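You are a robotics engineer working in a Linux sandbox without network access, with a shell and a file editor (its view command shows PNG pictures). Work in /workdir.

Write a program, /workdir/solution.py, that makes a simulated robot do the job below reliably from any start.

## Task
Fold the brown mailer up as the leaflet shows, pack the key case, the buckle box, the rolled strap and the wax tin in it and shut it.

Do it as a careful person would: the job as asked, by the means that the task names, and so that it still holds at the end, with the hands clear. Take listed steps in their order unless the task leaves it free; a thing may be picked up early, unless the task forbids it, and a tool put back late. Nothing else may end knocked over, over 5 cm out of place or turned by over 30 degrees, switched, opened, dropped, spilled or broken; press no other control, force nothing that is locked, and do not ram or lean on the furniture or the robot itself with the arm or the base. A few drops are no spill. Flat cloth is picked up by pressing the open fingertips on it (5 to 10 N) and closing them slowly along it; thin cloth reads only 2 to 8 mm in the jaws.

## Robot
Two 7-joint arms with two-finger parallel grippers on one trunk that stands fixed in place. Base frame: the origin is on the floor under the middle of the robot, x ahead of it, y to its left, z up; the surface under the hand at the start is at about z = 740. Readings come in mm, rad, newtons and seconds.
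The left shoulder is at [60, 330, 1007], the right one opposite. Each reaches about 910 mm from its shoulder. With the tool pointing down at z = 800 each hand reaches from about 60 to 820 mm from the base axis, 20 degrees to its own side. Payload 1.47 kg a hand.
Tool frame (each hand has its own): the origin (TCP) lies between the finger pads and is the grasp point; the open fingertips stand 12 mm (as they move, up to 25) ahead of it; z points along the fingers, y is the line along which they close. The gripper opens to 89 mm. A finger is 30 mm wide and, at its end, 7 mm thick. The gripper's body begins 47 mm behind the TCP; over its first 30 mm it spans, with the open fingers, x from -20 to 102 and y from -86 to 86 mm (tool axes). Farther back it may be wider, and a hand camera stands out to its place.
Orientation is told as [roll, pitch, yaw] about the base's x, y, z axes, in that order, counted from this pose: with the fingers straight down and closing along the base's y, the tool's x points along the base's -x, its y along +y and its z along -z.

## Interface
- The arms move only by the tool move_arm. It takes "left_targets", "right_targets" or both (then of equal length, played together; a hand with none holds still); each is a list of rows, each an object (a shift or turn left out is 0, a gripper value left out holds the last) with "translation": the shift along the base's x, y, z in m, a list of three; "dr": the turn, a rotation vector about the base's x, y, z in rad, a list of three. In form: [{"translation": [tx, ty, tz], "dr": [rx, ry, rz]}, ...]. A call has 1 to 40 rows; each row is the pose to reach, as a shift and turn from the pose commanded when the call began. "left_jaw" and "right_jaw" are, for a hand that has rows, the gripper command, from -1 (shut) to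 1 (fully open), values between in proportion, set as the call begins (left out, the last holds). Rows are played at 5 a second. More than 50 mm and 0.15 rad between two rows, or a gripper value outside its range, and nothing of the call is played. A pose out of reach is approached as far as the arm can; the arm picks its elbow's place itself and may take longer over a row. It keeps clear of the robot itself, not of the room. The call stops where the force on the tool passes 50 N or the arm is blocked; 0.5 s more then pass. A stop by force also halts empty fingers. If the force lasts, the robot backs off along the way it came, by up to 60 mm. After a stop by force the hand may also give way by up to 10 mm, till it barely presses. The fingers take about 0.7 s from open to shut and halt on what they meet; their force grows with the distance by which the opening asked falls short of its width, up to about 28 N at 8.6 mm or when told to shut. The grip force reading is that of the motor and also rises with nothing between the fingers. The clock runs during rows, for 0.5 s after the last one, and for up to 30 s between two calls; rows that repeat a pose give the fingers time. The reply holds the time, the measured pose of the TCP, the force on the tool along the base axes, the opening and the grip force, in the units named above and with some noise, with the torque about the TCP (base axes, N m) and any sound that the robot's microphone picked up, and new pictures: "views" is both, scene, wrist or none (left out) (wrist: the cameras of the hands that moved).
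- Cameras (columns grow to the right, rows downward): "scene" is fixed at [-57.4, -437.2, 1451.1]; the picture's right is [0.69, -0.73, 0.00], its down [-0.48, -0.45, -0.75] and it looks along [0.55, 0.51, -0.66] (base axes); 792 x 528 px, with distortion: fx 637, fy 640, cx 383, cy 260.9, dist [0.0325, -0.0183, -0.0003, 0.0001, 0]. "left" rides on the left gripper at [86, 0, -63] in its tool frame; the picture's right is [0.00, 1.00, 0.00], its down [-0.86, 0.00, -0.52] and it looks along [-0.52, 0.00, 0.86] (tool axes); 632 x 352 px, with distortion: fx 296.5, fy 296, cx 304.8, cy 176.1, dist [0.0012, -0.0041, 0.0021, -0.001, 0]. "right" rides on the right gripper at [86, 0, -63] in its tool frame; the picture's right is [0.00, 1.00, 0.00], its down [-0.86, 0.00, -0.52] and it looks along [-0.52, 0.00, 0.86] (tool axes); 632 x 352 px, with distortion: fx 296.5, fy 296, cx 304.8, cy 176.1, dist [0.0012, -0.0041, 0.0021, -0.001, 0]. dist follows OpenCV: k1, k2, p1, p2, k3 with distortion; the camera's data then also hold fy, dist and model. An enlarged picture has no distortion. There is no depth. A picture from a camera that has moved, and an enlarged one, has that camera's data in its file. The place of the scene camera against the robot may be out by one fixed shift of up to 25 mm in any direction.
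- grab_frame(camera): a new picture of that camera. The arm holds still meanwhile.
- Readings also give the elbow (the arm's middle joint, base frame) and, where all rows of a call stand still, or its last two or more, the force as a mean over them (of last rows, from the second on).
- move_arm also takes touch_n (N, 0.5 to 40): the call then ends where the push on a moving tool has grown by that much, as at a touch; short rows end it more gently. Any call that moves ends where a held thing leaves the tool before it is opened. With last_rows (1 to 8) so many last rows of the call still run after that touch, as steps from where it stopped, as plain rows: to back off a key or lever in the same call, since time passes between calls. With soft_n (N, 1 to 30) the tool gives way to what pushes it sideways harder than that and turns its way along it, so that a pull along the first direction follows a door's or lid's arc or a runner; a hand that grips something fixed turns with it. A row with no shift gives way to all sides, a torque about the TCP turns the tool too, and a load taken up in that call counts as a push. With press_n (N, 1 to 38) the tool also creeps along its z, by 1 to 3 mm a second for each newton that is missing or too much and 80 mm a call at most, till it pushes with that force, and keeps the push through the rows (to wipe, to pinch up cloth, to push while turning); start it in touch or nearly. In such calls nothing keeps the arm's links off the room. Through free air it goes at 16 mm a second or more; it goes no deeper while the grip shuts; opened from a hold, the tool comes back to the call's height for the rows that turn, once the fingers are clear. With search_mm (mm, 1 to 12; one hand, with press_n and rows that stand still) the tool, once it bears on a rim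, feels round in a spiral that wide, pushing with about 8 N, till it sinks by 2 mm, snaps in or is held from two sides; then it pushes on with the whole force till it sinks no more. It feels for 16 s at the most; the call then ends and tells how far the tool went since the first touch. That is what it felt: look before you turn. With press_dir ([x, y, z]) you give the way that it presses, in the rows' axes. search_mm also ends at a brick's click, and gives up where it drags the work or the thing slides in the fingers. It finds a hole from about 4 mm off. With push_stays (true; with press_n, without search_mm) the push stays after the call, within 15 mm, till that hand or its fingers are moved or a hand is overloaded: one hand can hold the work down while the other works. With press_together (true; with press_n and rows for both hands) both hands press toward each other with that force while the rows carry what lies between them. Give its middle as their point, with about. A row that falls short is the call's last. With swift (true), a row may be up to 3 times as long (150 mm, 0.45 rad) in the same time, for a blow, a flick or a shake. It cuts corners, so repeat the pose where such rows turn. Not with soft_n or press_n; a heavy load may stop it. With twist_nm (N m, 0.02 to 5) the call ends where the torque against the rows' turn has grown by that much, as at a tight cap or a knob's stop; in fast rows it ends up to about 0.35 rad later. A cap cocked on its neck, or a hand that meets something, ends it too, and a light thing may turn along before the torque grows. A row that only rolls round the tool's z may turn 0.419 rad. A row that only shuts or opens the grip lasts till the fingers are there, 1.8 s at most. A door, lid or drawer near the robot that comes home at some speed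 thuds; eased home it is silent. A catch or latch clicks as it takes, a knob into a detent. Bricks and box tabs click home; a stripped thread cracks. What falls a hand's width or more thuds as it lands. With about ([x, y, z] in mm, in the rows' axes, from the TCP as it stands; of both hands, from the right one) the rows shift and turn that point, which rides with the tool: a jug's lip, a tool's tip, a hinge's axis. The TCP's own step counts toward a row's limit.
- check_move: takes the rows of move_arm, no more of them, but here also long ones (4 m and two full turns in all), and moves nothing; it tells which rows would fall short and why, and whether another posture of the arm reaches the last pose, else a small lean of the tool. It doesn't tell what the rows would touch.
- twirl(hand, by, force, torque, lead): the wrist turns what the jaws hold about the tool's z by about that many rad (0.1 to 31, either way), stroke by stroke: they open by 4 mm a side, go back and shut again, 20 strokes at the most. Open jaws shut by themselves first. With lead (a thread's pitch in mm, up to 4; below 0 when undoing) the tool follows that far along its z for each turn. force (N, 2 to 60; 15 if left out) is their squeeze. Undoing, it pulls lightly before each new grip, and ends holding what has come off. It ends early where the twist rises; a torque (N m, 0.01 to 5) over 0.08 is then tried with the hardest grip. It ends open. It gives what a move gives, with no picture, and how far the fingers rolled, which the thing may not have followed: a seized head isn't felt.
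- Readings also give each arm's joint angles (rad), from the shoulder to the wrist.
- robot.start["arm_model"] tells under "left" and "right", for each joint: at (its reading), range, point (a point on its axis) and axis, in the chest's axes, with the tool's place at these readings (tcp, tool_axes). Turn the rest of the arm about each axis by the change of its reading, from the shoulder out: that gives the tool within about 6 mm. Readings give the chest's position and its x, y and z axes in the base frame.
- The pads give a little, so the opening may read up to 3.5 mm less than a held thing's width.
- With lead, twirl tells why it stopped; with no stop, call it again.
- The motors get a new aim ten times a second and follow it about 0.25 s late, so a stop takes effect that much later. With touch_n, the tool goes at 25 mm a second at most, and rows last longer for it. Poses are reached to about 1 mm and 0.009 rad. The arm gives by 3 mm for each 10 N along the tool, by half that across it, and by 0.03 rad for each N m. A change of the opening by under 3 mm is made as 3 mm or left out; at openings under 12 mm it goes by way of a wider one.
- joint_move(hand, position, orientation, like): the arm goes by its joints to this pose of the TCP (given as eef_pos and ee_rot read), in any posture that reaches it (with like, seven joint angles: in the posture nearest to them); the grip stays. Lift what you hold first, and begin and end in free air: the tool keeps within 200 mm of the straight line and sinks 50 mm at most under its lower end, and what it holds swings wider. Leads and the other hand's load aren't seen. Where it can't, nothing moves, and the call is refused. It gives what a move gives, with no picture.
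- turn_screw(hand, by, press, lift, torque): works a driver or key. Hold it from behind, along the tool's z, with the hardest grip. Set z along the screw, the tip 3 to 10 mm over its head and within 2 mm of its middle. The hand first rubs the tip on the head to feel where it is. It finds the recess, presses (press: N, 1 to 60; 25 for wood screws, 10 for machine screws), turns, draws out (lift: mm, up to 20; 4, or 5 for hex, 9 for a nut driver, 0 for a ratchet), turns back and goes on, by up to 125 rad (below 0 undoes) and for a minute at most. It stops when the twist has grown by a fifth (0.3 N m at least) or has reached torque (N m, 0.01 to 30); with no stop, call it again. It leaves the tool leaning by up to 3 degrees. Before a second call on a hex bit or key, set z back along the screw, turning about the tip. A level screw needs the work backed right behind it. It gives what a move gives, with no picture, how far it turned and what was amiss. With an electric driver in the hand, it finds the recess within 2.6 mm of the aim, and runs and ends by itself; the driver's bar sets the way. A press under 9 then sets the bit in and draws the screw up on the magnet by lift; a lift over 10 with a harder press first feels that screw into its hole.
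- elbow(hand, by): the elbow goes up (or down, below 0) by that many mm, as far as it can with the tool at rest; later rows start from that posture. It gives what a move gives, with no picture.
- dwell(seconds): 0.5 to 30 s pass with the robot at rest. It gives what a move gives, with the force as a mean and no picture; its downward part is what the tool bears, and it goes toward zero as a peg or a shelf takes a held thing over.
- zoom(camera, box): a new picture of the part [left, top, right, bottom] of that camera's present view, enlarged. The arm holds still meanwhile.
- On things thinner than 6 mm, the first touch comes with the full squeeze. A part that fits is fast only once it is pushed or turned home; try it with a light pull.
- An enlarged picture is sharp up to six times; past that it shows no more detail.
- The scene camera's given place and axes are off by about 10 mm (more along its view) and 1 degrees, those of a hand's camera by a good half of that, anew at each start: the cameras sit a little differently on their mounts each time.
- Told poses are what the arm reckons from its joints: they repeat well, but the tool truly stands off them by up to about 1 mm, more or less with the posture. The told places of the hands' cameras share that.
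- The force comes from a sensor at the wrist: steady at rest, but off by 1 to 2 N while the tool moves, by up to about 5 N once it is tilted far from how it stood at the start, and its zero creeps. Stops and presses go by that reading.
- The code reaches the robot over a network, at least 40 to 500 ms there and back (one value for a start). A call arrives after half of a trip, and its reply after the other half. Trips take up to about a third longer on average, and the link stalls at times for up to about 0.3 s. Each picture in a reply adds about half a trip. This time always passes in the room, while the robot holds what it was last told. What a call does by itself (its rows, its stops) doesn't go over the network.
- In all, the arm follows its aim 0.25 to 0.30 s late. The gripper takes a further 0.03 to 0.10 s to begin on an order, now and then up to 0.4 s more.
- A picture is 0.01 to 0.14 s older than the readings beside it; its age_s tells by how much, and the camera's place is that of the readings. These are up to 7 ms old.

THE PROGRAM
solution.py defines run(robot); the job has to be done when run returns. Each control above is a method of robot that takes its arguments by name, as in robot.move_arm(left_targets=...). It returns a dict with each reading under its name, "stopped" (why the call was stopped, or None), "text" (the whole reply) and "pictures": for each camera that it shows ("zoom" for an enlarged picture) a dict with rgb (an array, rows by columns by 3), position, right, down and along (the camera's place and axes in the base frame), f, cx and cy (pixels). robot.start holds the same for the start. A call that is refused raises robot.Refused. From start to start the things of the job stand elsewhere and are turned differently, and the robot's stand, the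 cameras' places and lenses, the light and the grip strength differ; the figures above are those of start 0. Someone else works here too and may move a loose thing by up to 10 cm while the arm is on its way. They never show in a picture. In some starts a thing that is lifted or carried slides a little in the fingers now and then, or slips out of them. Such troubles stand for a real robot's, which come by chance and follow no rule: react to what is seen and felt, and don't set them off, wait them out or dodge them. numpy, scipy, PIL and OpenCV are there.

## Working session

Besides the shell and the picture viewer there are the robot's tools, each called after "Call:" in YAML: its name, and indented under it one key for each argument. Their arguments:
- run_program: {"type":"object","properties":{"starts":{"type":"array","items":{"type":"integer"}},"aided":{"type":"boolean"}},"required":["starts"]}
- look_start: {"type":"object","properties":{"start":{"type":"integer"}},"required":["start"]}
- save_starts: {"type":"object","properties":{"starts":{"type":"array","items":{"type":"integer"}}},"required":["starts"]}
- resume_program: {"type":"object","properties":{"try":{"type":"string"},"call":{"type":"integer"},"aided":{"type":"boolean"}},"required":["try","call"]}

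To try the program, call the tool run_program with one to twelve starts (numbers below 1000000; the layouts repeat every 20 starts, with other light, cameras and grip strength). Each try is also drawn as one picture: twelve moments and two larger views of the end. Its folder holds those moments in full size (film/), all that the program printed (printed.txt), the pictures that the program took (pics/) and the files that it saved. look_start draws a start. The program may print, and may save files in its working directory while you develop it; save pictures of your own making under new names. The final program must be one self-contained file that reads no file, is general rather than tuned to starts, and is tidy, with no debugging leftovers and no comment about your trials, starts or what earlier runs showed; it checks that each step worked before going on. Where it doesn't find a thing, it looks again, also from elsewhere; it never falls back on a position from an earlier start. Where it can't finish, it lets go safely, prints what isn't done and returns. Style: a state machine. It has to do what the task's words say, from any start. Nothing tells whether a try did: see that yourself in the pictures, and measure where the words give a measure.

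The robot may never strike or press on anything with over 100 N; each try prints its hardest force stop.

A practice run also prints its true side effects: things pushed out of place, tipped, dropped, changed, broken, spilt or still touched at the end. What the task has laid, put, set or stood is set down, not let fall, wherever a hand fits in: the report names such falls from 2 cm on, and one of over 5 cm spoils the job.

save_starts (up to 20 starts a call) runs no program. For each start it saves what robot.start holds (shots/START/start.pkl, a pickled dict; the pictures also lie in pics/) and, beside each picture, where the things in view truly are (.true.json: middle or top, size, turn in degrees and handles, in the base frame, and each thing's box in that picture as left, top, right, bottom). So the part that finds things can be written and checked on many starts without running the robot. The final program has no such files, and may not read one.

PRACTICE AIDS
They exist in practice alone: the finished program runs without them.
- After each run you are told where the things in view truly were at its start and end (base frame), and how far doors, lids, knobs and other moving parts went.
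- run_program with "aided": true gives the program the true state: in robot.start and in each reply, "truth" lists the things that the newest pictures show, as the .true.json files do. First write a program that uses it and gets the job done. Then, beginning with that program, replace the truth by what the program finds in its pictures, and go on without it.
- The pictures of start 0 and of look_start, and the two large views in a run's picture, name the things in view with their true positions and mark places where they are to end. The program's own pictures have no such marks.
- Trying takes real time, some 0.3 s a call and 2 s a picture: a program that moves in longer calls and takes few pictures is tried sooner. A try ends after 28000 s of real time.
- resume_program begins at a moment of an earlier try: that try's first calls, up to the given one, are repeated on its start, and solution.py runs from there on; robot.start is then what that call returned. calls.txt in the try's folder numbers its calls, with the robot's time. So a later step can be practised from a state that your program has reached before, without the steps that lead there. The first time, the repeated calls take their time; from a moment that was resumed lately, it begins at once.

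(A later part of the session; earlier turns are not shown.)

Call:
run_program:
  starts: [190,191,194,195,196,197,198,199,204,48212,333326,777709]

```text
start 190: the program ran to its end; ended at 1375 s after 586 calls; force stops 0; side effects: none; picture: runs/116_start190/film.png
truly, at the start (base frame, mm): brown mailer middle [382.0, 216.0, 741.0], turned -94.0 degrees; key case middle [482.0, -222.0, 758.0], turned 96.0 degrees; brown mailer inside top [386.0, 216.0, 743.0], turned -94.0 degrees; buckle box middle [574.0, -214.0, 759.0], turned 96.0 degrees; rolled strap middle [563.0, -118.0, 759.0], turned 96.0 degrees; wax tin middle [471.0, -122.0, 758.0], turned 96.0 degrees; spares board middle [529.0, -174.0, 744.0], turned 96.0 degrees; brown mailer back wall middle [477.0, 210.0, 741.0], turned to -0.0 degrees (shut 90.0, open 0.0); brown mailer right back ear middle [467.0, 81.0, 741.0], turned to 0.0 degrees (shut 90.0, open 0.0); brown mailer right outer wall middle [373.0, 81.0, 741.0], turned to 0.0 degrees (shut 90.0, open 0.0); brown mailer front wall middle [287.0, 222.0, 741.0], turned to 0.0 degrees (shut 90.0, open 0.0); brown mailer right inner wall middle [369.0, 12.0, 741.0], turned to 0.0 degrees (shut 90.0, open 0.0); brown mailer lid middle [571.0, 204.0, 741.0], turned to 0.0 degrees (shut 90.0, open 0.0); brown mailer right wall top middle [371.0, 46.0, 741.0], turned to 0.0 degrees (shut 90.0, open 0.0); brown mailer left back ear middle [484.0, 338.0, 741.0], turned to 0.0 degrees (shut 90.0, open 0.0); brown mailer left outer wall middle [391.0, 351.0, 741.0], turned to 0.0 degrees (shut 90.0, open 0.0)
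truly, at the end (base frame, mm): brown mailer right wall top middle [533.0, 56.0, 805.0], turned to 88.8 degrees (shut 90.0, open 0.0); brown mailer left wall top middle [456.0, 241.0, 805.0], turned to 89.6 degrees (shut 90.0, open 0.0); brown mailer right lid wing middle [530.0, 63.0, 779.0], turned to 89.0 degrees (shut 90.0, open 0.0); brown mailer left lid wing middle [459.0, 233.0, 779.0], turned to 89.0 degrees (shut 90.0, open 0.0); brown mailer right outer wall middle [534.0, 53.0, 773.0], turned to 89.6 degrees (shut 90.0, open 0.0); brown mailer left outer wall middle [455.0, 244.0, 773.0], turned to 89.6 degrees (shut 90.0, open 0.0); brown mailer right inner wall middle [532.0, 59.0, 774.0], turned to 90.6 degrees (shut 90.0, open 0.0); brown mailer left inner wall middle [457.0, 237.0, 774.0], turned to 89.7 degrees (shut 90.0, open 0.0); brown mailer lid middle [495.0, 148.0, 802.0], turned to 90.9 degrees (shut 90.0, open 0.0); brown mailer front wall middle [435.0, 123.0, 773.0], turned to 89.2 degrees (shut 90.0, open 0.0); brown mailer tuck flap middle [438.0, 124.0, 772.0], turned to 88.7 degrees (shut 90.0, open 0.0); spares board middle [529.0, -174.0, 744.0], turned 96.0 degrees; brown mailer back wall middle [553.0, 173.0, 773.0], turned to 91.2 degrees (shut 90.0, open 0.0); mailer leaflet middle [849.0, 174.0, 873.0], turned -77.0 degrees
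truly, parts that move: brown mailer back wall turns from 90 (shut) to 0 (open) degrees: -0 at the start, -0 to 101.5 on the way, 91.2 at the end; brown mailer right back ear turns from 90 (shut) to 0 (open) degrees: 0 at the start, -1.6 to 139 on the way, 89.6 at the end; brown mailer right outer wall turns from 90 (shut) to 0 (open) degrees: 0 at the start, 0 to 90.3 on the way, 89.6 at the end; brown mailer front wall turns from 90 (shut) to 0 (open) degrees: 0 at the start, 0 to 150.4 on the way, 89.2 at the end; brown mailer right inner wall turns from 90 (shut) to 0 (open) degrees: 0 at the start, 0 to 108 on the way, 90.6 at the end; brown mailer lid turns from 90 (shut) to 0 (open) degrees: 0 at the start, -19 to 90.9 on the way, 90.9 at the end; brown mailer right wall top turns from 90 (shut) to 0 (open) degrees: 0 at the start, -0.7 to 99 on the way, 88.8 at the end; brown mailer left back ear turns from 90 (shut) to 0 (open) degrees: 0 at the start, -1.4 to 140.7 on the way, 89.6 at the end
lift the right side: the finger slipped off the edge

start 191: the program ran to its end; ended at 1167 s after 560 calls; force stops 0; side effects: none; picture: runs/116_start191/film.png
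truly, at the start (base frame, mm): brown mailer middle [425.0, 232.0, 741.0], turned -107.0 degrees; key case middle [456.0, -230.0, 758.0], turned 82.0 degrees; brown mailer inside top [428.0, 231.0, 743.0], turned -107.0 degrees; buckle box middle [547.0, -245.0, 759.0], turned 82.0 degrees; rolled strap middle [560.0, -149.0, 759.0], turned 82.0 degrees; wax tin middle [470.0, -130.0, 758.0], turned 82.0 degrees; brown mailer back wall middle [516.0, 203.0, 741.0], turned to -0.0 degrees (shut 90.0, open 0.0); spares board middle [513.0, -195.0, 744.0], turned 82.0 degrees; brown mailer front wall middle [334.0, 261.0, 741.0], turned to 0.0 degrees (shut 90.0, open 0.0); brown mailer right outer wall middle [384.0, 103.0, 741.0], turned to 0.0 degrees (shut 90.0, open 0.0); brown mailer left outer wall middle [465.0, 361.0, 741.0], turned to 0.0 degrees (shut 90.0, open 0.0); brown mailer right back ear middle [476.0, 81.0, 741.0], turned to 0.0 degrees (shut 90.0, open 0.0); brown mailer left back ear middle [553.0, 326.0, 741.0], turned to 0.0 degrees (shut 90.0, open 0.0); brown mailer lid middle [605.0, 175.0, 741.0], turned to -0.0 degrees (shut 90.0, open 0.0); brown mailer right wall top middle [374.0, 70.0, 741.0], turned to 0.0 degrees (shut 90.0, open 0.0); brown mailer right front ear middle [296.0, 138.0, 741.0], turned to -0.0 degrees (shut 90.0, open 0.0)
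truly, at the end (base frame, mm): brown mailer right wall top middle [528.0, 52.0, 804.0], turned to 94.1 degrees (shut 90.0, open 0.0); brown mailer left wall top middle [449.0, 236.0, 804.0], turned to 91.9 degrees (shut 90.0, open 0.0); brown mailer right lid wing middle [525.0, 59.0, 779.0], turned to 89.0 degrees (shut 90.0, open 0.0); brown mailer left lid wing middle [452.0, 229.0, 779.0], turned to 89.0 degrees (shut 90.0, open 0.0); brown mailer right outer wall middle [530.0, 49.0, 773.0], turned to 89.6 degrees (shut 90.0, open 0.0); brown mailer left outer wall middle [448.0, 239.0, 773.0], turned to 89.6 degrees (shut 90.0, open 0.0); brown mailer right inner wall middle [527.0, 56.0, 773.0], turned to 85.2 degrees (shut 90.0, open 0.0); brown mailer left inner wall middle [451.0, 233.0, 773.0], turned to 87.4 degrees (shut 90.0, open 0.0); brown mailer lid middle [489.0, 144.0, 802.0], turned to 90.9 degrees (shut 90.0, open 0.0); brown mailer front wall middle [430.0, 119.0, 773.0], turned to 89.1 degrees (shut 90.0, open 0.0); brown mailer tuck flap middle [432.0, 120.0, 772.0], turned to 88.7 degrees (shut 90.0, open 0.0); brown mailer back wall middle [547.0, 169.0, 773.0], turned to 91.2 degrees (shut 90.0, open 0.0); spares board middle [513.0, -195.0, 744.0], turned 82.0 degrees
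truly, parts that move: brown mailer back wall turns from 90 (shut) to 0 (open) degrees: -0 at the start, -0 to 102.2 on the way, 91.2 at the end; brown mailer front wall turns from 90 (shut) to 0 (open) degrees: 0 at the start, 0 to 149.9 on the way, 89.1 at the end; brown mailer right outer wall turns from 90 (shut) to 0 (open) degrees: 0 at the start, 0 to 90.4 on the way, 89.6 at the end; brown mailer left outer wall turns from 90 (shut) to 0 (open) degrees: 0 at the start, -0.2 to 91.9 on the way, 89.6 at the end; brown mailer right back ear turns from 90 (shut) to 0 (open) degrees: 0 at the start, -1.7 to 138.5 on the way, 89.6 at the end; brown mailer left back ear turns from 90 (shut) to 0 (open) degrees: 0 at the start, -1.3 to 139 on the way, 89.6 at the end; brown mailer lid turns from 90 (shut) to 0 (open) degrees: -0 at the start, -18.7 to 90.9 on the way, 90.9 at the end; brown mailer right wall top turns from 90 (shut) to 0 (open) degrees: 0 at the start, -0.7 to 100 on the way, 94.1 at the end

start 194: the program ran to its end; ended at 1284 s after 587 calls; force stops 0; side effects: none; picture: runs/116_start194/film.png
truly, at the start (base frame, mm): brown mailer middle [410.0, 285.0, 741.0], turned -60.0 degrees; key case middle [557.0, -175.0, 758.0], turned -166.0 degrees; brown mailer inside top [413.0, 287.0, 743.0], turned -60.0 degrees; buckle box middle [536.0, -86.0, 759.0], turned -166.0 degrees; rolled strap middle [442.0, -110.0, 759.0], turned -166.0 degrees; wax tin middle [459.0, -200.0, 758.0], turned -166.0 degrees; brown mailer right lid wing middle [633.0, 280.0, 741.0], turned to 0.0 degrees (shut 90.0, open 0.0); brown mailer right back ear middle [556.0, 221.0, 741.0], turned to 0.0 degrees (shut 90.0, open 0.0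); brown mailer lid middle [574.0, 380.0, 741.0], turned to 0.0 degrees (shut 90.0, open 0.0); brown mailer back wall middle [493.0, 333.0, 741.0], turned to -0.0 degrees (shut 90.0, open 0.0); brown mailer tuck flap middle [652.0, 425.0, 741.0], turned to -0.0 degrees (shut 90.0, open 0.0); brown mailer right outer wall middle [477.0, 168.0, 741.0], turned to 0.0 degrees (shut 90.0, open 0.0); spares board middle [502.0, -136.0, 744.0], turned -166.0 degrees; brown mailer right wall top middle [495.0, 138.0, 741.0], turned to 0.0 degrees (shut 90.0, open 0.0); brown mailer right inner wall middle [512.0, 108.0, 741.0], turned to 0.0 degrees (shut 90.0, open 0.0); brown mailer left lid wing middle [517.0, 480.0, 741.0], turned to 0.0 degrees (shut 90.0, open 0.0)
truly, at the end (base frame, mm): brown mailer right wall top middle [529.0, 53.0, 804.0], turned to 90.8 degrees (shut 90.0, open 0.0); brown mailer left wall top middle [452.0, 238.0, 805.0], turned to 89.3 degrees (shut 90.0, open 0.0); brown mailer right lid wing middle [526.0, 60.0, 779.0], turned to 89.0 degrees (shut 90.0, open 0.0); brown mailer left lid wing middle [455.0, 230.0, 779.0], turned to 89.0 degrees (shut 90.0, open 0.0); brown mailer right outer wall middle [531.0, 50.0, 773.0], turned to 89.6 degrees (shut 90.0, open 0.0); brown mailer left outer wall middle [451.0, 241.0, 773.0], turned to 89.6 degrees (shut 90.0, open 0.0); brown mailer right inner wall middle [528.0, 56.0, 773.0], turned to 88.6 degrees (shut 90.0, open 0.0); brown mailer left inner wall middle [454.0, 234.0, 774.0], turned to 90.0 degrees (shut 90.0, open 0.0); brown mailer lid middle [491.0, 145.0, 802.0], turned to 90.9 degrees (shut 90.0, open 0.0); spares board middle [502.0, -135.0, 744.0], turned -166.0 degrees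; brown mailer front wall middle [431.0, 120.0, 773.0], turned to 89.1 degrees (shut 90.0, open 0.0); brown mailer tuck flap middle [434.0, 122.0, 772.0], turned to 88.7 degrees (shut 90.0, open 0.0); brown mailer back wall middle [549.0, 170.0, 773.0], turned to 91.2 degrees (shut 90.0, open 0.0)
truly, parts that move: brown mailer right lid wing turns from 90 (shut) to 0 (open) degrees: 0 at the start, -0.4 to 99.8 on the way, 89 at the end; brown mailer right back ear turns from 90 (shut) to 0 (open) degrees: 0 at the start, 0 to 137 on the way, 89.6 at the end; brown mailer lid turns from 90 (shut) to 0 (open) degrees: 0 at the start, -17.3 to 90.9 on the way, 90.9 at the end; brown mailer back wall turns from 90 (shut) to 0 (open) degrees: -0 at the start, -0 to 96.5 on the way, 91.2 at the end; brown mailer tuck flap turns from 90 (shut) to 0 (open) degrees: -0 at the start, -1.3 to 109 on the way, 88.7 at the end; brown mailer right outer wall turns from 90 (shut) to 0 (open) degrees: 0 at the start, 0 to 90.4 on the way, 89.6 at the end; brown mailer right wall top turns from 90 (shut) to 0 (open) degrees: 0 at the start, -0.7 to 98.6 on the way, 90.8 at the end; brown mailer right inner wall turns from 90 (shut) to 0 (open) degrees: 0 at the start, -0.1 to 107.3 on the way, 88.6 at the end
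lift the right side: the finger slipped off the edge

start 195: the program ran to its end; ended at 1191 s after 556 calls; force stops 0; side effects: none; picture: runs/116_start195/film.png
truly, at the start (base frame, mm): brown mailer middle [317.0, 176.0, 741.0], turned -93.0 degrees; key case middle [453.0, -264.0, 758.0], turned -162.0 degrees; brown mailer inside top [321.0, 176.0, 743.0], turned -93.0 degrees; buckle box middle [427.0, -176.0, 759.0], turned -162.0 degrees; rolled strap middle [335.0, -205.0, 759.0], turned -162.0 degrees; wax tin middle [357.0, -294.0, 758.0], turned -162.0 degrees; spares board middle [396.0, -227.0, 744.0], turned -162.0 degrees; brown mailer right back ear middle [403.0, 42.0, 741.0], turned to 0.0 degrees (shut 90.0, open 0.0); brown mailer back wall middle [413.0, 171.0, 741.0], turned to -0.0 degrees (shut 90.0, open 0.0); brown mailer right outer wall middle [309.0, 41.0, 741.0], turned to 0.0 degrees (shut 90.0, open 0.0); brown mailer right wall top middle [307.0, 7.0, 741.0], turned to 0.0 degrees (shut 90.0, open 0.0); brown mailer right lid wing middle [501.0, 50.0, 741.0], turned to 0.0 degrees (shut 90.0, open 0.0); brown mailer lid middle [506.0, 165.0, 741.0], turned to -0.0 degrees (shut 90.0, open 0.0); brown mailer right inner wall middle [305.0, -28.0, 741.0], turned to 0.0 degrees (shut 90.0, open 0.0); brown mailer front wall middle [222.0, 182.0, 741.0], turned to 0.0 degrees (shut 90.0, open 0.0); brown mailer left back ear middle [419.0, 299.0, 741.0], turned to 0.0 degrees (shut 90.0, open 0.0)
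truly, at the end (base frame, mm): brown mailer right wall top middle [532.0, 55.0, 805.0], turned to 89.0 degrees (shut 90.0, open 0.0); brown mailer left wall top middle [454.0, 240.0, 805.0], turned to 90.1 degrees (shut 90.0, open 0.0); brown mailer right lid wing middle [529.0, 63.0, 779.0], turned to 89.0 degrees (shut 90.0, open 0.0); brown mailer left lid wing middle [457.0, 232.0, 779.0], turned to 89.0 degrees (shut 90.0, open 0.0); brown mailer right outer wall middle [534.0, 52.0, 773.0], turned to 89.6 degrees (shut 90.0, open 0.0); brown mailer left outer wall middle [452.0, 243.0, 773.0], turned to 89.6 degrees (shut 90.0, open 0.0); brown mailer right inner wall middle [531.0, 59.0, 774.0], turned to 90.3 degrees (shut 90.0, open 0.0); brown mailer left inner wall middle [455.0, 236.0, 773.0], turned to 89.2 degrees (shut 90.0, open 0.0); brown mailer lid middle [493.0, 148.0, 802.0], turned to 90.9 degrees (shut 90.0, open 0.0); brown mailer front wall middle [434.0, 122.0, 773.0], turned to 89.2 degrees (shut 90.0, open 0.0); brown mailer tuck flap middle [437.0, 123.0, 772.0], turned to 88.7 degrees (shut 90.0, open 0.0); brown mailer back wall middle [551.0, 172.0, 773.0], turned to 91.2 degrees (shut 90.0, open 0.0); spares board middle [396.0, -227.0, 744.0], turned -162.0 degrees; mailer leaflet middle [866.0, 198.0, 873.0], turned -78.0 degrees
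truly, parts that move: brown mailer right back ear turns from 90 (shut) to 0 (open) degrees: 0 at the start, -0.9 to 137.5 on the way, 89.6 at the end; brown mailer back wall turns from 90 (shut) to 0 (open) degrees: -0 at the start, -0 to 100.6 on the way, 91.2 at the end; brown mailer right outer wall turns from 90 (shut) to 0 (open) degrees: 0 at the start, 0 to 90.4 on the way, 89.6 at the end; brown mailer right wall top turns from 90 (shut) to 0 (open) degrees: 0 at the start, -0.7 to 99.8 on the way, 89 at the end; brown mailer right lid wing turns from 90 (shut) to 0 (open) degrees: 0 at the start, 0 to 100.2 on the way, 89 at the end; brown mailer lid turns from 90 (shut) to 0 (open) degrees: -0 at the start, -18.1 to 90.9 on the way, 90.9 at the end; brown mailer right inner wall turns from 90 (shut) to 0 (open) degrees: 0 at the start, 0 to 108.1 on the way, 90.3 at the end; brown mailer front wall turns from 90 (shut) to 0 (open) degrees: 0 at the start, 0 to 150.5 on the way, 89.2 at the end

start 196: the program ran to its end; ended at 1180 s after 554 calls; force stops 0; side effects: none; picture: runs/116_start196/film.png
truly, at the start (base frame, mm): brown mailer middle [445.0, 118.0, 741.0], turned -111.0 degrees; key case middle [446.0, -235.0, 758.0], turned -84.0 degrees; brown mailer inside top [449.0, 117.0, 743.0], turned -111.0 degrees; buckle box middle [354.0, -242.0, 759.0], turned -84.0 degrees; rolled strap middle [364.0, -339.0, 759.0], turned -84.0 degrees; wax tin middle [456.0, -336.0, 758.0], turned -84.0 degrees; spares board middle [398.0, -283.0, 744.0], turned -84.0 degrees; brown mailer back wall middle [534.0, 84.0, 741.0], turned to -0.0 degrees (shut 90.0, open 0.0); brown mailer right outer wall middle [397.0,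 -8.0, 741.0], turned to 0.0 degrees (shut 90.0, open 0.0); brown mailer right back ear middle [488.0, -36.0, 741.0], turned to 0.0 degrees (shut 90.0, open 0.0); brown mailer right wall top middle [385.0, -41.0, 741.0], turned to 0.0 degrees (shut 90.0, open 0.0); brown mailer front wall middle [356.0, 151.0, 741.0], turned to 0.0 degrees (shut 90.0, open 0.0); brown mailer right inner wall middle [373.0, -73.0, 741.0], turned to 0.0 degrees (shut 90.0, open 0.0); brown mailer right front ear middle [311.0, 31.0, 741.0], turned to -0.0 degrees (shut 90.0, open 0.0); brown mailer right lid wing middle [583.0, -57.0, 741.0], turned to 0.0 degrees (shut 90.0, open 0.0); brown mailer lid middle [622.0, 51.0, 741.0], turned to 0.0 degrees (shut 90.0, open 0.0)
truly, at the end (base frame, mm): brown mailer right wall top middle [529.0, 53.0, 804.0], turned to 91.8 degrees (shut 90.0, open 0.0); brown mailer left wall top middle [450.0, 238.0, 805.0], turned to 89.5 degrees (shut 90.0, open 0.0); brown mailer right lid wing middle [525.0, 60.0, 779.0], turned to 89.0 degrees (shut 90.0, open 0.0); brown mailer left lid wing middle [453.0, 230.0, 779.0], turned to 89.0 degrees (shut 90.0, open 0.0); brown mailer right outer wall middle [530.0, 50.0, 773.0], turned to 89.6 degrees (shut 90.0, open 0.0); brown mailer left outer wall middle [449.0, 241.0, 773.0], turned to 89.6 degrees (shut 90.0, open 0.0); brown mailer right inner wall middle [527.0, 57.0, 773.0], turned to 87.5 degrees (shut 90.0, open 0.0); brown mailer left inner wall middle [452.0, 234.0, 774.0], turned to 89.8 degrees (shut 90.0, open 0.0); brown mailer lid middle [490.0, 145.0, 802.0], turned to 90.9 degrees (shut 90.0, open 0.0); brown mailer front wall middle [430.0, 120.0, 773.0], turned to 89.1 degrees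 (shut 90.0, open 0.0); brown mailer tuck flap middle [433.0, 121.0, 772.0], turned to 88.7 degrees (shut 90.0, open 0.0); brown mailer back wall middle [548.0, 170.0, 773.0], turned to 91.2 degrees (shut 90.0, open 0.0); spares board middle [398.0, -283.0, 744.0], turned -84.0 degrees
truly, parts that move: brown mailer back wall turns from 90 (shut) to 0 (open) degrees: -0 at the start, -0 to 100.3 on the way, 91.2 at the end; brown mailer right outer wall turns from 90 (shut) to 0 (open) degrees: 0 at the start, -0.1 to 90.4 on the way, 89.6 at the end; brown mailer right back ear turns from 90 (shut) to 0 (open) degrees: 0 at the start, -1 to 139.1 on the way, 89.6 at the end; brown mailer right wall top turns from 90 (shut) to 0 (open) degrees: 0 at the start, -0.7 to 99.4 on the way, 91.8 at the end; brown mailer front wall turns from 90 (shut) to 0 (open) degrees: 0 at the start, 0 to 149.5 on the way, 89.1 at the end; brown mailer right inner wall turns from 90 (shut) to 0 (open) degrees: 0 at the start, -0.1 to 109 on the way, 87.5 at the end; brown mailer right front ear turns from 90 (shut) to 0 (open) degrees: -0 at the start, -32.8 to 140.3 on the way, 89.6 at the end; brown mailer right lid wing turns from 90 (shut) to 0 (open) degrees: 0 at the start, 0 to 100.3 on the way, 89 at the end

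start 197: the program ran to its end; ended at 1105 s after 551 calls; force stops 0; side effects: none; picture: runs/116_start197/film.png
truly, at the start (base frame, mm): brown mailer middle [435.0, 246.0, 741.0], turned -127.0 degrees; key case middle [377.0, -91.0, 758.0], turned -10.0 degrees; brown mailer inside top [438.0, 243.0, 743.0], turned -127.0 degrees; buckle box middle [358.0, -181.0, 759.0], turned -10.0 degrees; rolled strap middle [454.0, -199.0, 759.0], turned -10.0 degrees; wax tin middle [476.0, -109.0, 758.0], turned -10.0 degrees; spares board middle [410.0, -150.0, 744.0], turned -10.0 degrees; brown mailer right outer wall middle [354.0, 137.0, 741.0], turned to 0.0 degrees (shut 90.0, open 0.0); brown mailer back wall middle [511.0, 189.0, 741.0], turned to -0.0 degrees (shut 90.0, open 0.0); brown mailer front wall middle [358.0, 303.0, 741.0], turned to 0.0 degrees (shut 90.0, open 0.0); brown mailer right back ear middle [434.0, 86.0, 741.0], turned to 0.0 degrees (shut 90.0, open 0.0); brown mailer right wall top middle [333.0, 109.0, 741.0], turned to 0.0 degrees (shut 90.0, open 0.0); brown mailer right front ear middle [282.0, 199.0, 741.0], turned to -0.0 degrees (shut 90.0, open 0.0); brown mailer right lid wing middle [519.0, 39.0, 741.0], turned to 0.0 degrees (shut 90.0, open 0.0); brown mailer right inner wall middle [313.0, 82.0, 741.0], turned to 0.0 degrees (shut 90.0, open 0.0); brown mailer left outer wall middle [515.0, 354.0, 741.0], turned to 0.0 degrees (shut 90.0, open 0.0)
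truly, at the end (base frame, mm): brown mailer right wall top middle [528.0, 55.0, 804.0], turned to 91.1 degrees (shut 90.0, open 0.0); brown mailer left wall top middle [447.0, 239.0, 805.0], turned to 89.9 degrees (shut 90.0, open 0.0); brown mailer right lid wing middle [525.0, 63.0, 779.0], turned to 89.0 degrees (shut 90.0, open 0.0); brown mailer left lid wing middle [450.0, 231.0, 779.0], turned to 89.0 degrees (shut 90.0, open 0.0); brown mailer right outer wall middle [529.0, 52.0, 773.0], turned to 89.6 degrees (shut 90.0, open 0.0); brown mailer left outer wall middle [446.0, 242.0, 773.0], turned to 89.6 degrees (shut 90.0, open 0.0); brown mailer right inner wall middle [527.0, 59.0, 773.0], turned to 88.2 degrees (shut 90.0, open 0.0); brown mailer left inner wall middle [448.0, 235.0, 774.0], turned to 89.5 degrees (shut 90.0, open 0.0); brown mailer lid middle [488.0, 147.0, 802.0], turned to 90.9 degrees (shut 90.0, open 0.0); brown mailer front wall middle [429.0, 121.0, 773.0], turned to 89.1 degrees (shut 90.0, open 0.0); brown mailer tuck flap middle [431.0, 122.0, 772.0], turned to 88.7 degrees (shut 90.0, open 0.0); brown mailer back wall middle [545.0, 173.0, 773.0], turned to 91.2 degrees (shut 90.0, open 0.0); spares board middle [410.0, -150.0, 744.0], turned -10.0 degrees; mailer leaflet middle [840.0, 153.0, 873.0], turned -109.0 degrees
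truly, parts that move: brown mailer right outer wall turns from 90 (shut) to 0 (open) degrees: 0 at the start, 0 to 90.4 on the way, 89.6 at the end; brown mailer back wall turns from 90 (shut) to 0 (open) degrees: -0 at the start, -0 to 100 on the way, 91.2 at the end; brown mailer front wall turns from 90 (shut) to 0 (open) degrees: 0 at the start, 0 to 150.5 on the way, 89.1 at the end; brown mailer right back ear turns from 90 (shut) to 0 (open) degrees: 0 at the start, -0.9 to 138.8 on the way, 89.6 at the end; brown mailer right wall top turns from 90 (shut) to 0 (open) degrees: 0 at the start, -0.7 to 99 on the way, 91.1 at the end; brown mailer right front ear turns from 90 (shut) to 0 (open) degrees: -0 at the start, -36.7 to 140.5 on the way, 89.6 at the end; brown mailer right lid wing turns from 90 (shut) to 0 (open) degrees: 0 at the start, -0.6 to 99 on the way, 89 at the end; brown mailer right inner wall turns from 90 (shut) to 0 (open) degrees: 0 at the start, 0 to 108 on the way, 88.2 at the end

start 198: the program ran to its end; ended at 1130 s after 555 calls; force stops 0; side effects: none; picture: runs/116_start198/film.png
truly, at the start (base frame, mm): brown mailer middle [332.0, 289.0, 741.0], turned -91.0 degrees; key case middle [445.0, -98.0, 758.0], turned -109.0 degrees; brown mailer inside top [336.0, 289.0, 743.0], turned -91.0 degrees; buckle box middle [358.0, -67.0, 759.0], turned -109.0 degrees; rolled strap middle [328.0, -159.0, 759.0], turned -109.0 degrees; wax tin middle [413.0, -194.0, 758.0], turned -109.0 degrees; brown mailer lid middle [522.0, 285.0, 741.0], turned to 0.0 degrees (shut 90.0, open 0.0); brown mailer back wall middle [428.0, 287.0, 741.0], turned to -0.0 degrees (shut 90.0, open 0.0); brown mailer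 right lid wing middle [521.0, 170.0, 741.0], turned to 0.0 degrees (shut 90.0, open 0.0); brown mailer right back ear middle [424.0, 159.0, 741.0], turned to 0.0 degrees (shut 90.0, open 0.0); brown mailer tuck flap middle [612.0, 283.0, 741.0], turned to -0.0 degrees (shut 90.0, open 0.0); brown mailer left lid wing middle [526.0, 401.0, 741.0], turned to 0.0 degrees (shut 90.0, open 0.0); spares board middle [382.0, -122.0, 744.0], turned -109.0 degrees; brown mailer right outer wall middle [329.0, 154.0, 741.0], turned to 0.0 degrees (shut 90.0, open 0.0); brown mailer left back ear middle [429.0, 416.0, 741.0], turned to 0.0 degrees (shut 90.0, open 0.0); brown mailer right wall top middle [329.0, 119.0, 741.0], turned to 0.0 degrees (shut 90.0, open 0.0)
truly, at the end (base frame, mm): brown mailer right wall top middle [526.0, 53.0, 805.0], turned to 90.4 degrees (shut 90.0, open 0.0); brown mailer left wall top middle [450.0, 238.0, 805.0], turned to 89.6 degrees (shut 90.0, open 0.0); brown mailer right lid wing middle [523.0, 60.0, 779.0], turned to 89.0 degrees (shut 90.0, open 0.0); brown mailer left lid wing middle [453.0, 231.0, 779.0], turned to 89.0 degrees (shut 90.0, open 0.0); brown mailer right outer wall middle [528.0, 50.0, 773.0], turned to 89.6 degrees (shut 90.0, open 0.0); brown mailer left outer wall middle [448.0, 241.0, 773.0], turned to 89.6 degrees (shut 90.0, open 0.0); brown mailer right inner wall middle [525.0, 57.0, 773.0], turned to 89.0 degrees (shut 90.0, open 0.0); brown mailer left inner wall middle [451.0, 235.0, 774.0], turned to 89.7 degrees (shut 90.0, open 0.0); brown mailer lid middle [488.0, 146.0, 802.0], turned to 90.9 degrees (shut 90.0, open 0.0); brown mailer front wall middle [429.0, 121.0, 773.0], turned to 89.1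 degrees (shut 90.0, open 0.0); brown mailer tuck flap middle [431.0, 122.0, 772.0], turned to 88.7 degrees (shut 90.0, open 0.0); brown mailer back wall middle [547.0, 170.0, 773.0], turned to 91.2 degrees (shut 90.0, open 0.0); spares board middle [382.0, -122.0, 744.0], turned -109.0 degrees; mailer leaflet middle [893.0, 132.0, 873.0], turned -90.0 degrees
truly, parts that move: brown mailer lid turns from 90 (shut) to 0 (open) degrees: 0 at the start, -18.6 to 90.9 on the way, 90.9 at the end; brown mailer back wall turns from 90 (shut) to 0 (open) degrees: -0 at the start, -0 to 102.6 on the way, 91.2 at the end; brown mailer right lid wing turns from 90 (shut) to 0 (open) degrees: 0 at the start, -0.2 to 100.1 on the way, 89 at the end; brown mailer right back ear turns from 90 (shut) to 0 (open) degrees: 0 at the start, -1.8 to 139 on the way, 89.6 at the end; brown mailer tuck flap turns from 90 (shut) to 0 (open) degrees: -0 at the start, -1.4 to 112 on the way, 88.7 at the end; brown mailer left lid wing turns from 90 (shut) to 0 (open) degrees: 0 at the start, -0.2 to 100.7 on the way, 89 at the end; brown mailer right outer wall turns from 90 (shut) to 0 (open) degrees: 0 at the start, 0 to 90.4 on the way, 89.6 at the end; brown mailer left back ear turns from 90 (shut) to 0 (open) degrees: 0 at the start, -1.3 to 137.9 on the way, 89.6 at the end

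start 199: the program ran to its end; ended at 1123 s after 566 calls; force stops 0; side effects: none; picture: runs/116_start199/film.png
truly, at the start (base frame, mm): brown mailer middle [550.0, 254.0, 741.0], turned -84.0 degrees; key case middle [623.0, -220.0, 758.0], turned -127.0 degrees; brown mailer inside top [554.0, 254.0, 743.0], turned -84.0 degrees; buckle box middle [550.0, -163.0, 759.0], turned -127.0 degrees; rolled strap middle [492.0, -241.0, 759.0], turned -127.0 degrees; wax tin middle [562.0, -301.0, 758.0], turned -127.0 degrees; spares board middle [555.0, -223.0, 744.0], turned -127.0 degrees; brown mailer right front ear middle [470.0, 116.0, 741.0], turned to -0.0 degrees (shut 90.0, open 0.0); brown mailer right outer wall middle [564.0, 120.0, 741.0], turned to 0.0 degrees (shut 90.0, open 0.0); brown mailer front wall middle [455.0, 244.0, 741.0], turned to 0.0 degrees (shut 90.0, open 0.0); brown mailer right wall top middle [568.0, 85.0, 741.0], turned to 0.0 degrees (shut 90.0, open 0.0); brown mailer right inner wall middle [571.0, 51.0, 741.0], turned to 0.0 degrees (shut 90.0, open 0.0); lining middle [529.0, -506.0, 755.0], its own corners [[491.0, -536.0, 741.0], [441.0, -469.0, 741.0], [492.0, -467.0, 768.0], [611.0, -581.0, 741.0]], 31% lying open; brown mailer right back ear middle [657.0, 136.0, 741.0], turned to 0.0 degrees (shut 90.0, open 0.0); brown mailer back wall middle [645.0, 264.0, 741.0], turned to -0.0 degrees (shut 90.0, open 0.0); brown mailer left front ear middle [442.0, 372.0, 741.0], turned to -0.0 degrees (shut 90.0, open 0.0)
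truly, at the end (base frame, mm): brown mailer right wall top middle [530.0, 53.0, 804.0], turned to 93.3 degrees (shut 90.0, open 0.0); brown mailer left wall top middle [454.0, 239.0, 804.0], turned to 92.9 degrees (shut 90.0, open 0.0); brown mailer right lid wing middle [527.0, 60.0, 779.0], turned to 89.0 degrees (shut 90.0, open 0.0); brown mailer left lid wing middle [457.0, 231.0, 779.0], turned to 89.0 degrees (shut 90.0, open 0.0); brown mailer right outer wall middle [531.0, 50.0, 773.0], turned to 89.6 degrees (shut 90.0, open 0.0); brown mailer left outer wall middle [453.0, 242.0, 773.0], turned to 89.6 degrees (shut 90.0, open 0.0); brown mailer right inner wall middle [528.0, 56.0, 773.0], turned to 86.1 degrees (shut 90.0, open 0.0); brown mailer left inner wall middle [456.0, 235.0, 773.0], turned to 86.5 degrees (shut 90.0, open 0.0); brown mailer lid middle [492.0, 146.0, 802.0], turned to 90.9 degrees (shut 90.0, open 0.0); brown mailer front wall middle [432.0, 122.0, 773.0], turned to 89.2 degrees (shut 90.0, open 0.0); brown mailer tuck flap middle [435.0, 123.0, 772.0], turned to 88.7 degrees (shut 90.0, open 0.0); brown mailer back wall middle [551.0, 170.0, 773.0], turned to 91.2 degrees (shut 90.0, open 0.0); spares board middle [555.0, -223.0, 744.0], turned -127.0 degrees
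truly, parts that move: brown mailer right front ear turns from 90 (shut) to 0 (open) degrees: -0 at the start, -33.8 to 139.3 on the way, 89.6 at the end; brown mailer right outer wall turns from 90 (shut) to 0 (open) degrees: 0 at the start, 0 to 90.4 on the way, 89.6 at the end; brown mailer front wall turns from 90 (shut) to 0 (open) degrees: 0 at the start, 0 to 149.8 on the way, 89.2 at the end; brown mailer right wall top turns from 90 (shut) to 0 (open) degrees: 0 at the start, -0.7 to 99.6 on the way, 93.3 at the end; brown mailer right inner wall turns from 90 (shut) to 0 (open) degrees: 0 at the start, -0.2 to 108.5 on the way, 86.1 at the end; brown mailer right back ear turns from 90 (shut) to 0 (open) degrees: 0 at the start, -0.2 to 139.3 on the way, 89.6 at the end; brown mailer back wall turns from 90 (shut) to 0 (open) degrees: -0 at the start, -0 to 98.8 on the way, 91.2 at the end; brown mailer left front ear turns from 90 (shut) to 0 (open) degrees: -0 at the start, -33.8 to 141.4 on the way, 89.6 at the end

start 204: the program ran to its end; ended at 1115 s after 571 calls; force stops 0; side effects: none; picture: runs/116_start204/film.png
truly, at the start (base frame, mm): brown mailer middle [400.0, 254.0, 741.0], turned -88.0 degrees; key case middle [279.0, -162.0, 758.0], turned 13.0 degrees; brown mailer inside top [404.0, 254.0, 743.0], turned -88.0 degrees; buckle box middle [298.0, -252.0, 759.0], turned 13.0 degrees; rolled strap middle [392.0, -230.0, 759.0], turned 13.0 degrees; wax tin middle [377.0, -139.0, 758.0], turned 13.0 degrees; brown mailer right outer wall middle [405.0, 119.0, 741.0], turned to 0.0 degrees (shut 90.0, open 0.0); brown mailer right back ear middle [499.0, 129.0, 741.0], turned to 0.0 degrees (shut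 90.0, open 0.0); brown mailer right wall top middle [406.0, 84.0, 741.0], turned to 0.0 degrees (shut 90.0, open 0.0); brown mailer back wall middle [496.0, 257.0, 741.0], turned to -0.0 degrees (shut 90.0, open 0.0); brown mailer right inner wall middle [407.0, 50.0, 741.0], turned to 0.0 degrees (shut 90.0, open 0.0); brown mailer right front ear middle [311.0, 122.0, 741.0], turned to -0.0 degrees (shut 90.0, open 0.0); brown mailer front wall middle [305.0, 251.0, 741.0], turned to 0.0 degrees (shut 90.0, open 0.0); brown mailer right lid wing middle [595.0, 145.0, 741.0], turned to 0.0 degrees (shut 90.0, open 0.0); spares board middle [333.0, -203.0, 744.0], turned 13.0 degrees; brown mailer lid middle [590.0, 260.0, 741.0], turned to 0.0 degrees (shut 90.0, open 0.0)
truly, at the end (base frame, mm): brown mailer right wall top middle [533.0, 54.0, 804.0], turned to 91.9 degrees (shut 90.0, open 0.0); brown mailer left wall top middle [453.0, 238.0, 804.0], turned to 90.6 degrees (shut 90.0, open 0.0); brown mailer right lid wing middle [529.0, 61.0, 779.0], turned to 89.0 degrees (shut 90.0, open 0.0); brown mailer left lid wing middle [456.0, 231.0, 779.0], turned to 89.0 degrees (shut 90.0, open 0.0); brown mailer right outer wall middle [534.0, 51.0, 773.0], turned to 89.6 degrees (shut 90.0, open 0.0); brown mailer left outer wall middle [451.0, 241.0, 773.0], turned to 89.6 degrees (shut 90.0, open 0.0); brown mailer right inner wall middle [531.0, 58.0, 773.0], turned to 87.5 degrees (shut 90.0, open 0.0); brown mailer left inner wall middle [454.0, 235.0, 773.0], turned to 88.7 degrees (shut 90.0, open 0.0); brown mailer lid middle [493.0, 146.0, 802.0], turned to 90.9 degrees (shut 90.0, open 0.0); brown mailer front wall middle [434.0, 120.0, 773.0],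 turned to 89.2 degrees (shut 90.0, open 0.0); brown mailer tuck flap middle [436.0, 122.0, 772.0], turned to 88.7 degrees (shut 90.0, open 0.0); brown mailer back wall middle [551.0, 172.0, 773.0], turned to 91.2 degrees (shut 90.0, open 0.0); spares board middle [333.0, -203.0, 744.0], turned 13.0 degrees
truly, parts that move: brown mailer right outer wall turns from 90 (shut) to 0 (open) degrees: 0 at the start, 0 to 90.4 on the way, 89.6 at the end; brown mailer right back ear turns from 90 (shut) to 0 (open) degrees: 0 at the start, -0.3 to 138.4 on the way, 89.6 at the end; brown mailer right wall top turns from 90 (shut) to 0 (open) degrees: 0 at the start, -0.7 to 100.1 on the way, 91.9 at the end; brown mailer back wall turns from 90 (shut) to 0 (open) degrees: -0 at the start, -0 to 98.1 on the way, 91.2 at the end; brown mailer right inner wall turns from 90 (shut) to 0 (open) degrees: 0 at the start, -0.1 to 109.2 on the way, 87.5 at the end; brown mailer right front ear turns from 90 (shut) to 0 (open) degrees: -0 at the start, -36.6 to 139.1 on the way, 89.6 at the end; brown mailer front wall turns from 90 (shut) to 0 (open) degrees: 0 at the start, 0 to 150.5 on the way, 89.2 at the end; brown mailer right lid wing turns from 90 (shut) to 0 (open) degrees: 0 at the start, -0.1 to 99.8 on the way, 89 at the end
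pack the key case: the key case slipped out

start 48212: the program ran to its end; ended at 1162 s after 559 calls; force stops 1, the hardest at 50 N; side effects: none; picture: runs/116_start48212/film.png
truly, at the start (base frame, mm): brown mailer middle [392.0, 213.0, 741.0], turned -108.0 degrees; key case middle [374.0, -121.0, 758.0], turned -13.0 degrees; brown mailer inside top [395.0, 212.0, 743.0], turned -108.0 degrees; buckle box middle [351.0, -210.0, 759.0], turned -13.0 degrees; rolled strap middle [446.0, -231.0, 759.0], turned -13.0 degrees; wax tin middle [472.0, -143.0, 758.0], turned -13.0 degrees; brown mailer back wall middle [483.0, 184.0, 741.0], turned to -0.0 degrees (shut 90.0, open 0.0); brown mailer left back ear middle [520.0, 307.0, 741.0], turned to 0.0 degrees (shut 90.0, open 0.0); brown mailer left outer wall middle [433.0, 342.0, 741.0], turned to 0.0 degrees (shut 90.0, open 0.0); brown mailer lid middle [572.0, 156.0, 741.0], turned to 0.0 degrees (shut 90.0, open 0.0); brown mailer left lid wing middle [608.0, 265.0, 741.0], turned to 0.0 degrees (shut 90.0, open 0.0); brown mailer left wall top middle [443.0, 375.0, 741.0], turned to 0.0 degrees (shut 90.0, open 0.0); brown mailer left inner wall middle [454.0, 408.0, 741.0], turned to 0.0 degrees (shut 90.0, open 0.0); brown mailer front wall middle [301.0, 242.0, 741.0], turned to 0.0 degrees (shut 90.0, open 0.0); brown mailer right back ear middle [442.0, 62.0, 741.0], turned to 0.0 degrees (shut 90.0, open 0.0); brown mailer left front ear middle [341.0, 364.0, 741.0], turned to -0.0 degrees (shut 90.0, open 0.0)
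truly, at the end (base frame, mm): brown mailer right wall top middle [531.0, 56.0, 804.0], turned to 92.8 degrees (shut 90.0, open 0.0); brown mailer left wall top middle [451.0, 240.0, 805.0], turned to 90.0 degrees (shut 90.0, open 0.0); brown mailer right lid wing middle [528.0, 63.0, 779.0], turned to 89.0 degrees (shut 90.0, open 0.0); brown mailer left lid wing middle [454.0, 232.0, 779.0], turned to 89.0 degrees (shut 90.0, open 0.0); brown mailer right outer wall middle [532.0, 53.0, 773.0], turned to 89.6 degrees (shut 90.0, open 0.0); brown mailer left outer wall middle [450.0, 243.0, 773.0], turned to 89.6 degrees (shut 90.0, open 0.0); brown mailer right inner wall middle [530.0, 59.0, 773.0], turned to 86.6 degrees (shut 90.0, open 0.0); brown mailer left inner wall middle [453.0, 236.0, 773.0], turned to 89.3 degrees (shut 90.0, open 0.0); brown mailer lid middle [492.0, 148.0, 802.0], turned to 90.9 degrees (shut 90.0, open 0.0); brown mailer front wall middle [432.0, 122.0, 773.0], turned to 89.2 degrees (shut 90.0, open 0.0); brown mailer tuck flap middle [435.0, 123.0, 772.0], turned to 88.7 degrees (shut 90.0, open 0.0); brown mailer back wall middle [549.0, 173.0, 773.0], turned to 91.2 degrees (shut 90.0, open 0.0); spares board middle [404.0, -181.0, 744.0], turned -13.0 degrees
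truly, parts that move: brown mailer back wall turns from 90 (shut) to 0 (open) degrees: -0 at the start, -0 to 102.1 on the way, 91.2 at the end; brown mailer left back ear turns from 90 (shut) to 0 (open) degrees: 0 at the start, -1.3 to 140.9 on the way, 89.6 at the end; brown mailer left outer wall turns from 90 (shut) to 0 (open) degrees: 0 at the start, -0.2 to 91.3 on the way, 89.6 at the end; brown mailer lid turns from 90 (shut) to 0 (open) degrees: 0 at the start, -18.9 to 90.9 on the way, 90.9 at the end; brown mailer left lid wing turns from 90 (shut) to 0 (open) degrees: 0 at the start, -0.2 to 100.3 on the way, 89 at the end; brown mailer left wall top turns from 90 (shut) to 0 (open) degrees: 0 at the start, 0 to 98.2 on the way, 90 at the end; brown mailer left inner wall turns from 90 (shut) to 0 (open) degrees: 0 at the start, -0.2 to 109.9 on the way, 89.3 at the end; brown mailer front wall turns from 90 (shut) to 0 (open) degrees: 0 at the start, 0 to 150.2 on the way, 89.2 at the end

start 333326: the program ran to its end; ended at 1090 s after 554 calls; force stops 0; side effects: none; picture: runs/116_start333326/film.png
truly, at the start (base frame, mm): brown mailer middle [449.0, 151.0, 741.0], turned -97.0 degrees; key case middle [635.0, -285.0, 758.0], turned -171.0 degrees; brown mailer inside top [453.0, 150.0, 743.0], turned -97.0 degrees; buckle box middle [623.0, -194.0, 759.0], turned -171.0 degrees; rolled strap middle [527.0, -209.0, 759.0], turned -171.0 degrees; wax tin middle [535.0, -301.0, 758.0], turned -171.0 degrees; brown mailer back wall middle [544.0, 140.0, 741.0], turned to -0.0 degrees (shut 90.0, open 0.0); brown mailer right back ear middle [527.0, 12.0, 741.0], turned to 0.0 degrees (shut 90.0, open 0.0);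 brown mailer right outer wall middle [433.0, 17.0, 741.0], turned to 0.0 degrees (shut 90.0, open 0.0); brown mailer right inner wall middle [425.0, -52.0, 741.0], turned to 0.0 degrees (shut 90.0, open 0.0); brown mailer lid middle [637.0, 129.0, 741.0], turned to 0.0 degrees (shut 90.0, open 0.0); spares board middle [584.0, -241.0, 744.0], turned -171.0 degrees; brown mailer right lid wing middle [625.0, 14.0, 741.0], turned to 0.0 degrees (shut 90.0, open 0.0); brown mailer right wall top middle [429.0, -18.0, 741.0], turned to 0.0 degrees (shut 90.0, open 0.0); brown mailer front wall middle [354.0, 162.0, 741.0], turned to 0.0 degrees (shut 90.0, open 0.0); brown mailer right front ear middle [340.0, 34.0, 741.0], turned to -0.0 degrees (shut 90.0, open 0.0)
truly, at the end (base frame, mm): brown mailer right wall top middle [528.0, 52.0, 804.0], turned to 93.5 degrees (shut 90.0, open 0.0); brown mailer left wall top middle [453.0, 237.0, 804.0], turned to 91.0 degrees (shut 90.0, open 0.0); brown mailer right lid wing middle [525.0, 59.0, 779.0], turned to 89.0 degrees (shut 90.0, open 0.0); brown mailer left lid wing middle [456.0, 230.0, 779.0], turned to 89.0 degrees (shut 90.0, open 0.0); brown mailer right outer wall middle [529.0, 48.0, 773.0], turned to 89.6 degrees (shut 90.0, open 0.0); brown mailer left outer wall middle [452.0, 241.0, 773.0], turned to 89.6 degrees (shut 90.0, open 0.0); brown mailer right inner wall middle [527.0, 55.0, 773.0], turned to 85.9 degrees (shut 90.0, open 0.0); brown mailer left inner wall middle [455.0, 234.0, 773.0], turned to 88.4 degrees (shut 90.0, open 0.0); brown mailer lid middle [491.0, 145.0, 802.0], turned to 90.9 degrees (shut 90.0, open 0.0); brown mailer front wall middle [431.0, 120.0, 773.0], turned to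 89.2 degrees (shut 90.0, open 0.0); brown mailer tuck flap middle [434.0, 122.0, 772.0], turned to 88.7 degrees (shut 90.0, open 0.0); brown mailer back wall middle [549.0, 168.0, 773.0], turned to 91.2 degrees (shut 90.0, open 0.0); spares board middle [584.0, -241.0, 744.0], turned -171.0 degrees
truly, parts that move: brown mailer back wall turns from 90 (shut) to 0 (open) degrees: -0 at the start, -0 to 97 on the way, 91.2 at the end; brown mailer right back ear turns from 90 (shut) to 0 (open) degrees: 0 at the start, 0 to 140 on the way, 89.6 at the end; brown mailer right outer wall turns from 90 (shut) to 0 (open) degrees: 0 at the start, 0 to 90.4 on the way, 89.6 at the end; brown mailer right inner wall turns from 90 (shut) to 0 (open) degrees: 0 at the start, -0.1 to 109.9 on the way, 85.9 at the end; brown mailer lid turns from 90 (shut) to 0 (open) degrees: 0 at the start, -18 to 90.9 on the way, 90.9 at the end; brown mailer right lid wing turns from 90 (shut) to 0 (open) degrees: 0 at the start, -0.4 to 99.9 on the way, 89 at the end; brown mailer right wall top turns from 90 (shut) to 0 (open) degrees: 0 at the start, -0.7 to 99.8 on the way, 93.5 at the end; brown mailer front wall turns from 90 (shut) to 0 (open) degrees: 0 at the start, 0 to 149.4 on the way, 89.2 at the end

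start 777709: the program ran to its end; ended at 1092 s after 554 calls; force stops 0; side effects: none; picture: runs/116_start777709/film.png
truly, at the start (base frame, mm): brown mailer middle [350.0, 283.0, 741.0], turned -58.0 degrees; key case middle [510.0, -146.0, 758.0], turned -135.0 degrees; brown mailer inside top [353.0, 285.0, 743.0], turned -58.0 degrees; buckle box middle [447.0, -79.0, 759.0], turned -135.0 degrees; rolled strap middle [378.0, -147.0, 759.0], turned -135.0 degrees; wax tin middle [439.0, -217.0, 758.0], turned -135.0 degrees; brown mailer right back ear middle [498.0, 225.0, 741.0], turned to 0.0 degrees (shut 90.0, open 0.0); brown mailer back wall middle [431.0, 334.0, 741.0], turned to -0.0 degrees (shut 90.0, open 0.0); brown mailer right outer wall middle [422.0, 169.0, 741.0], turned to 0.0 degrees (shut 90.0, open 0.0); brown mailer right lid wing middle [573.0, 288.0, 741.0], turned to 0.0 degrees (shut 90.0, open 0.0); brown mailer right wall top middle [441.0, 140.0, 741.0], turned to 0.0 degrees (shut 90.0, open 0.0); brown mailer lid middle [510.0, 385.0, 741.0], turned to -0.0 degrees (shut 90.0, open 0.0); brown mailer right inner wall middle [459.0, 111.0, 741.0], turned to 0.0 degrees (shut 90.0, open 0.0); brown mailer right front ear middle [339.0, 124.0, 741.0], turned to -0.0 degrees (shut 90.0, open 0.0); brown mailer front wall middle [270.0, 232.0, 741.0], turned to 0.0 degrees (shut 90.0, open 0.0); brown mailer tuck flap middle [586.0, 433.0, 741.0], turned to -0.0 degrees (shut 90.0, open 0.0)
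truly, at the end (base frame, mm): brown mailer right wall top middle [528.0, 52.0, 804.0], turned to 90.9 degrees (shut 90.0, open 0.0); brown mailer left wall top middle [453.0, 238.0, 805.0], turned to 89.3 degrees (shut 90.0, open 0.0); brown mailer right lid wing middle [525.0, 59.0, 779.0], turned to 89.0 degrees (shut 90.0, open 0.0); brown mailer left lid wing middle [456.0, 230.0, 779.0], turned to 89.0 degrees (shut 90.0, open 0.0); brown mailer right outer wall middle [530.0, 49.0, 773.0], turned to 89.6 degrees (shut 90.0, open 0.0); brown mailer left outer wall middle [452.0, 241.0, 773.0], turned to 89.6 degrees (shut 90.0, open 0.0); brown mailer right inner wall middle [527.0, 55.0, 773.0], turned to 88.5 degrees (shut 90.0, open 0.0); brown mailer left inner wall middle [455.0, 234.0, 774.0], turned to 90.0 degrees (shut 90.0, open 0.0); brown mailer lid middle [491.0, 145.0, 802.0], turned to 90.7 degrees (shut 90.0, open 0.0); brown mailer front wall middle [431.0, 120.0, 773.0], turned to 89.1 degrees (shut 90.0, open 0.0); brown mailer tuck flap middle [434.0, 122.0, 772.0], turned to 88.9 degrees (shut 90.0, open 0.0); spares board middle [443.0, -139.0, 744.0], turned -135.0 degrees; brown mailer back wall middle [549.0, 168.0, 773.0], turned to 91.2 degrees (shut 90.0, open 0.0)
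truly, parts that move: brown mailer right back ear turns from 90 (shut) to 0 (open) degrees: 0 at the start, -1 to 138.4 on the way, 89.6 at the end; brown mailer back wall turns from 90 (shut) to 0 (open) degrees: -0 at the start, -0 to 100.1 on the way, 91.2 at the end; brown mailer right outer wall turns from 90 (shut) to 0 (open) degrees: 0 at the start, 0 to 90.4 on the way, 89.6 at the end; brown mailer right lid wing turns from 90 (shut) to 0 (open) degrees: 0 at the start, 0 to 99.1 on the way, 89 at the end; brown mailer right wall top turns from 90 (shut) to 0 (open) degrees: 0 at the start, -0.7 to 99.1 on the way, 90.9 at the end; brown mailer lid turns from 90 (shut) to 0 (open) degrees: -0 at the start, -18.8 to 90.7 on the way, 90.7 at the end; brown mailer right inner wall turns from 90 (shut) to 0 (open) degrees: 0 at the start, -0.2 to 108.5 on the way, 88.5 at the end; brown mailer right front ear turns from 90 (shut) to 0 (open) degrees: -0 at the start, -41.9 to 140.4 on the way, 89.6 at the end
```

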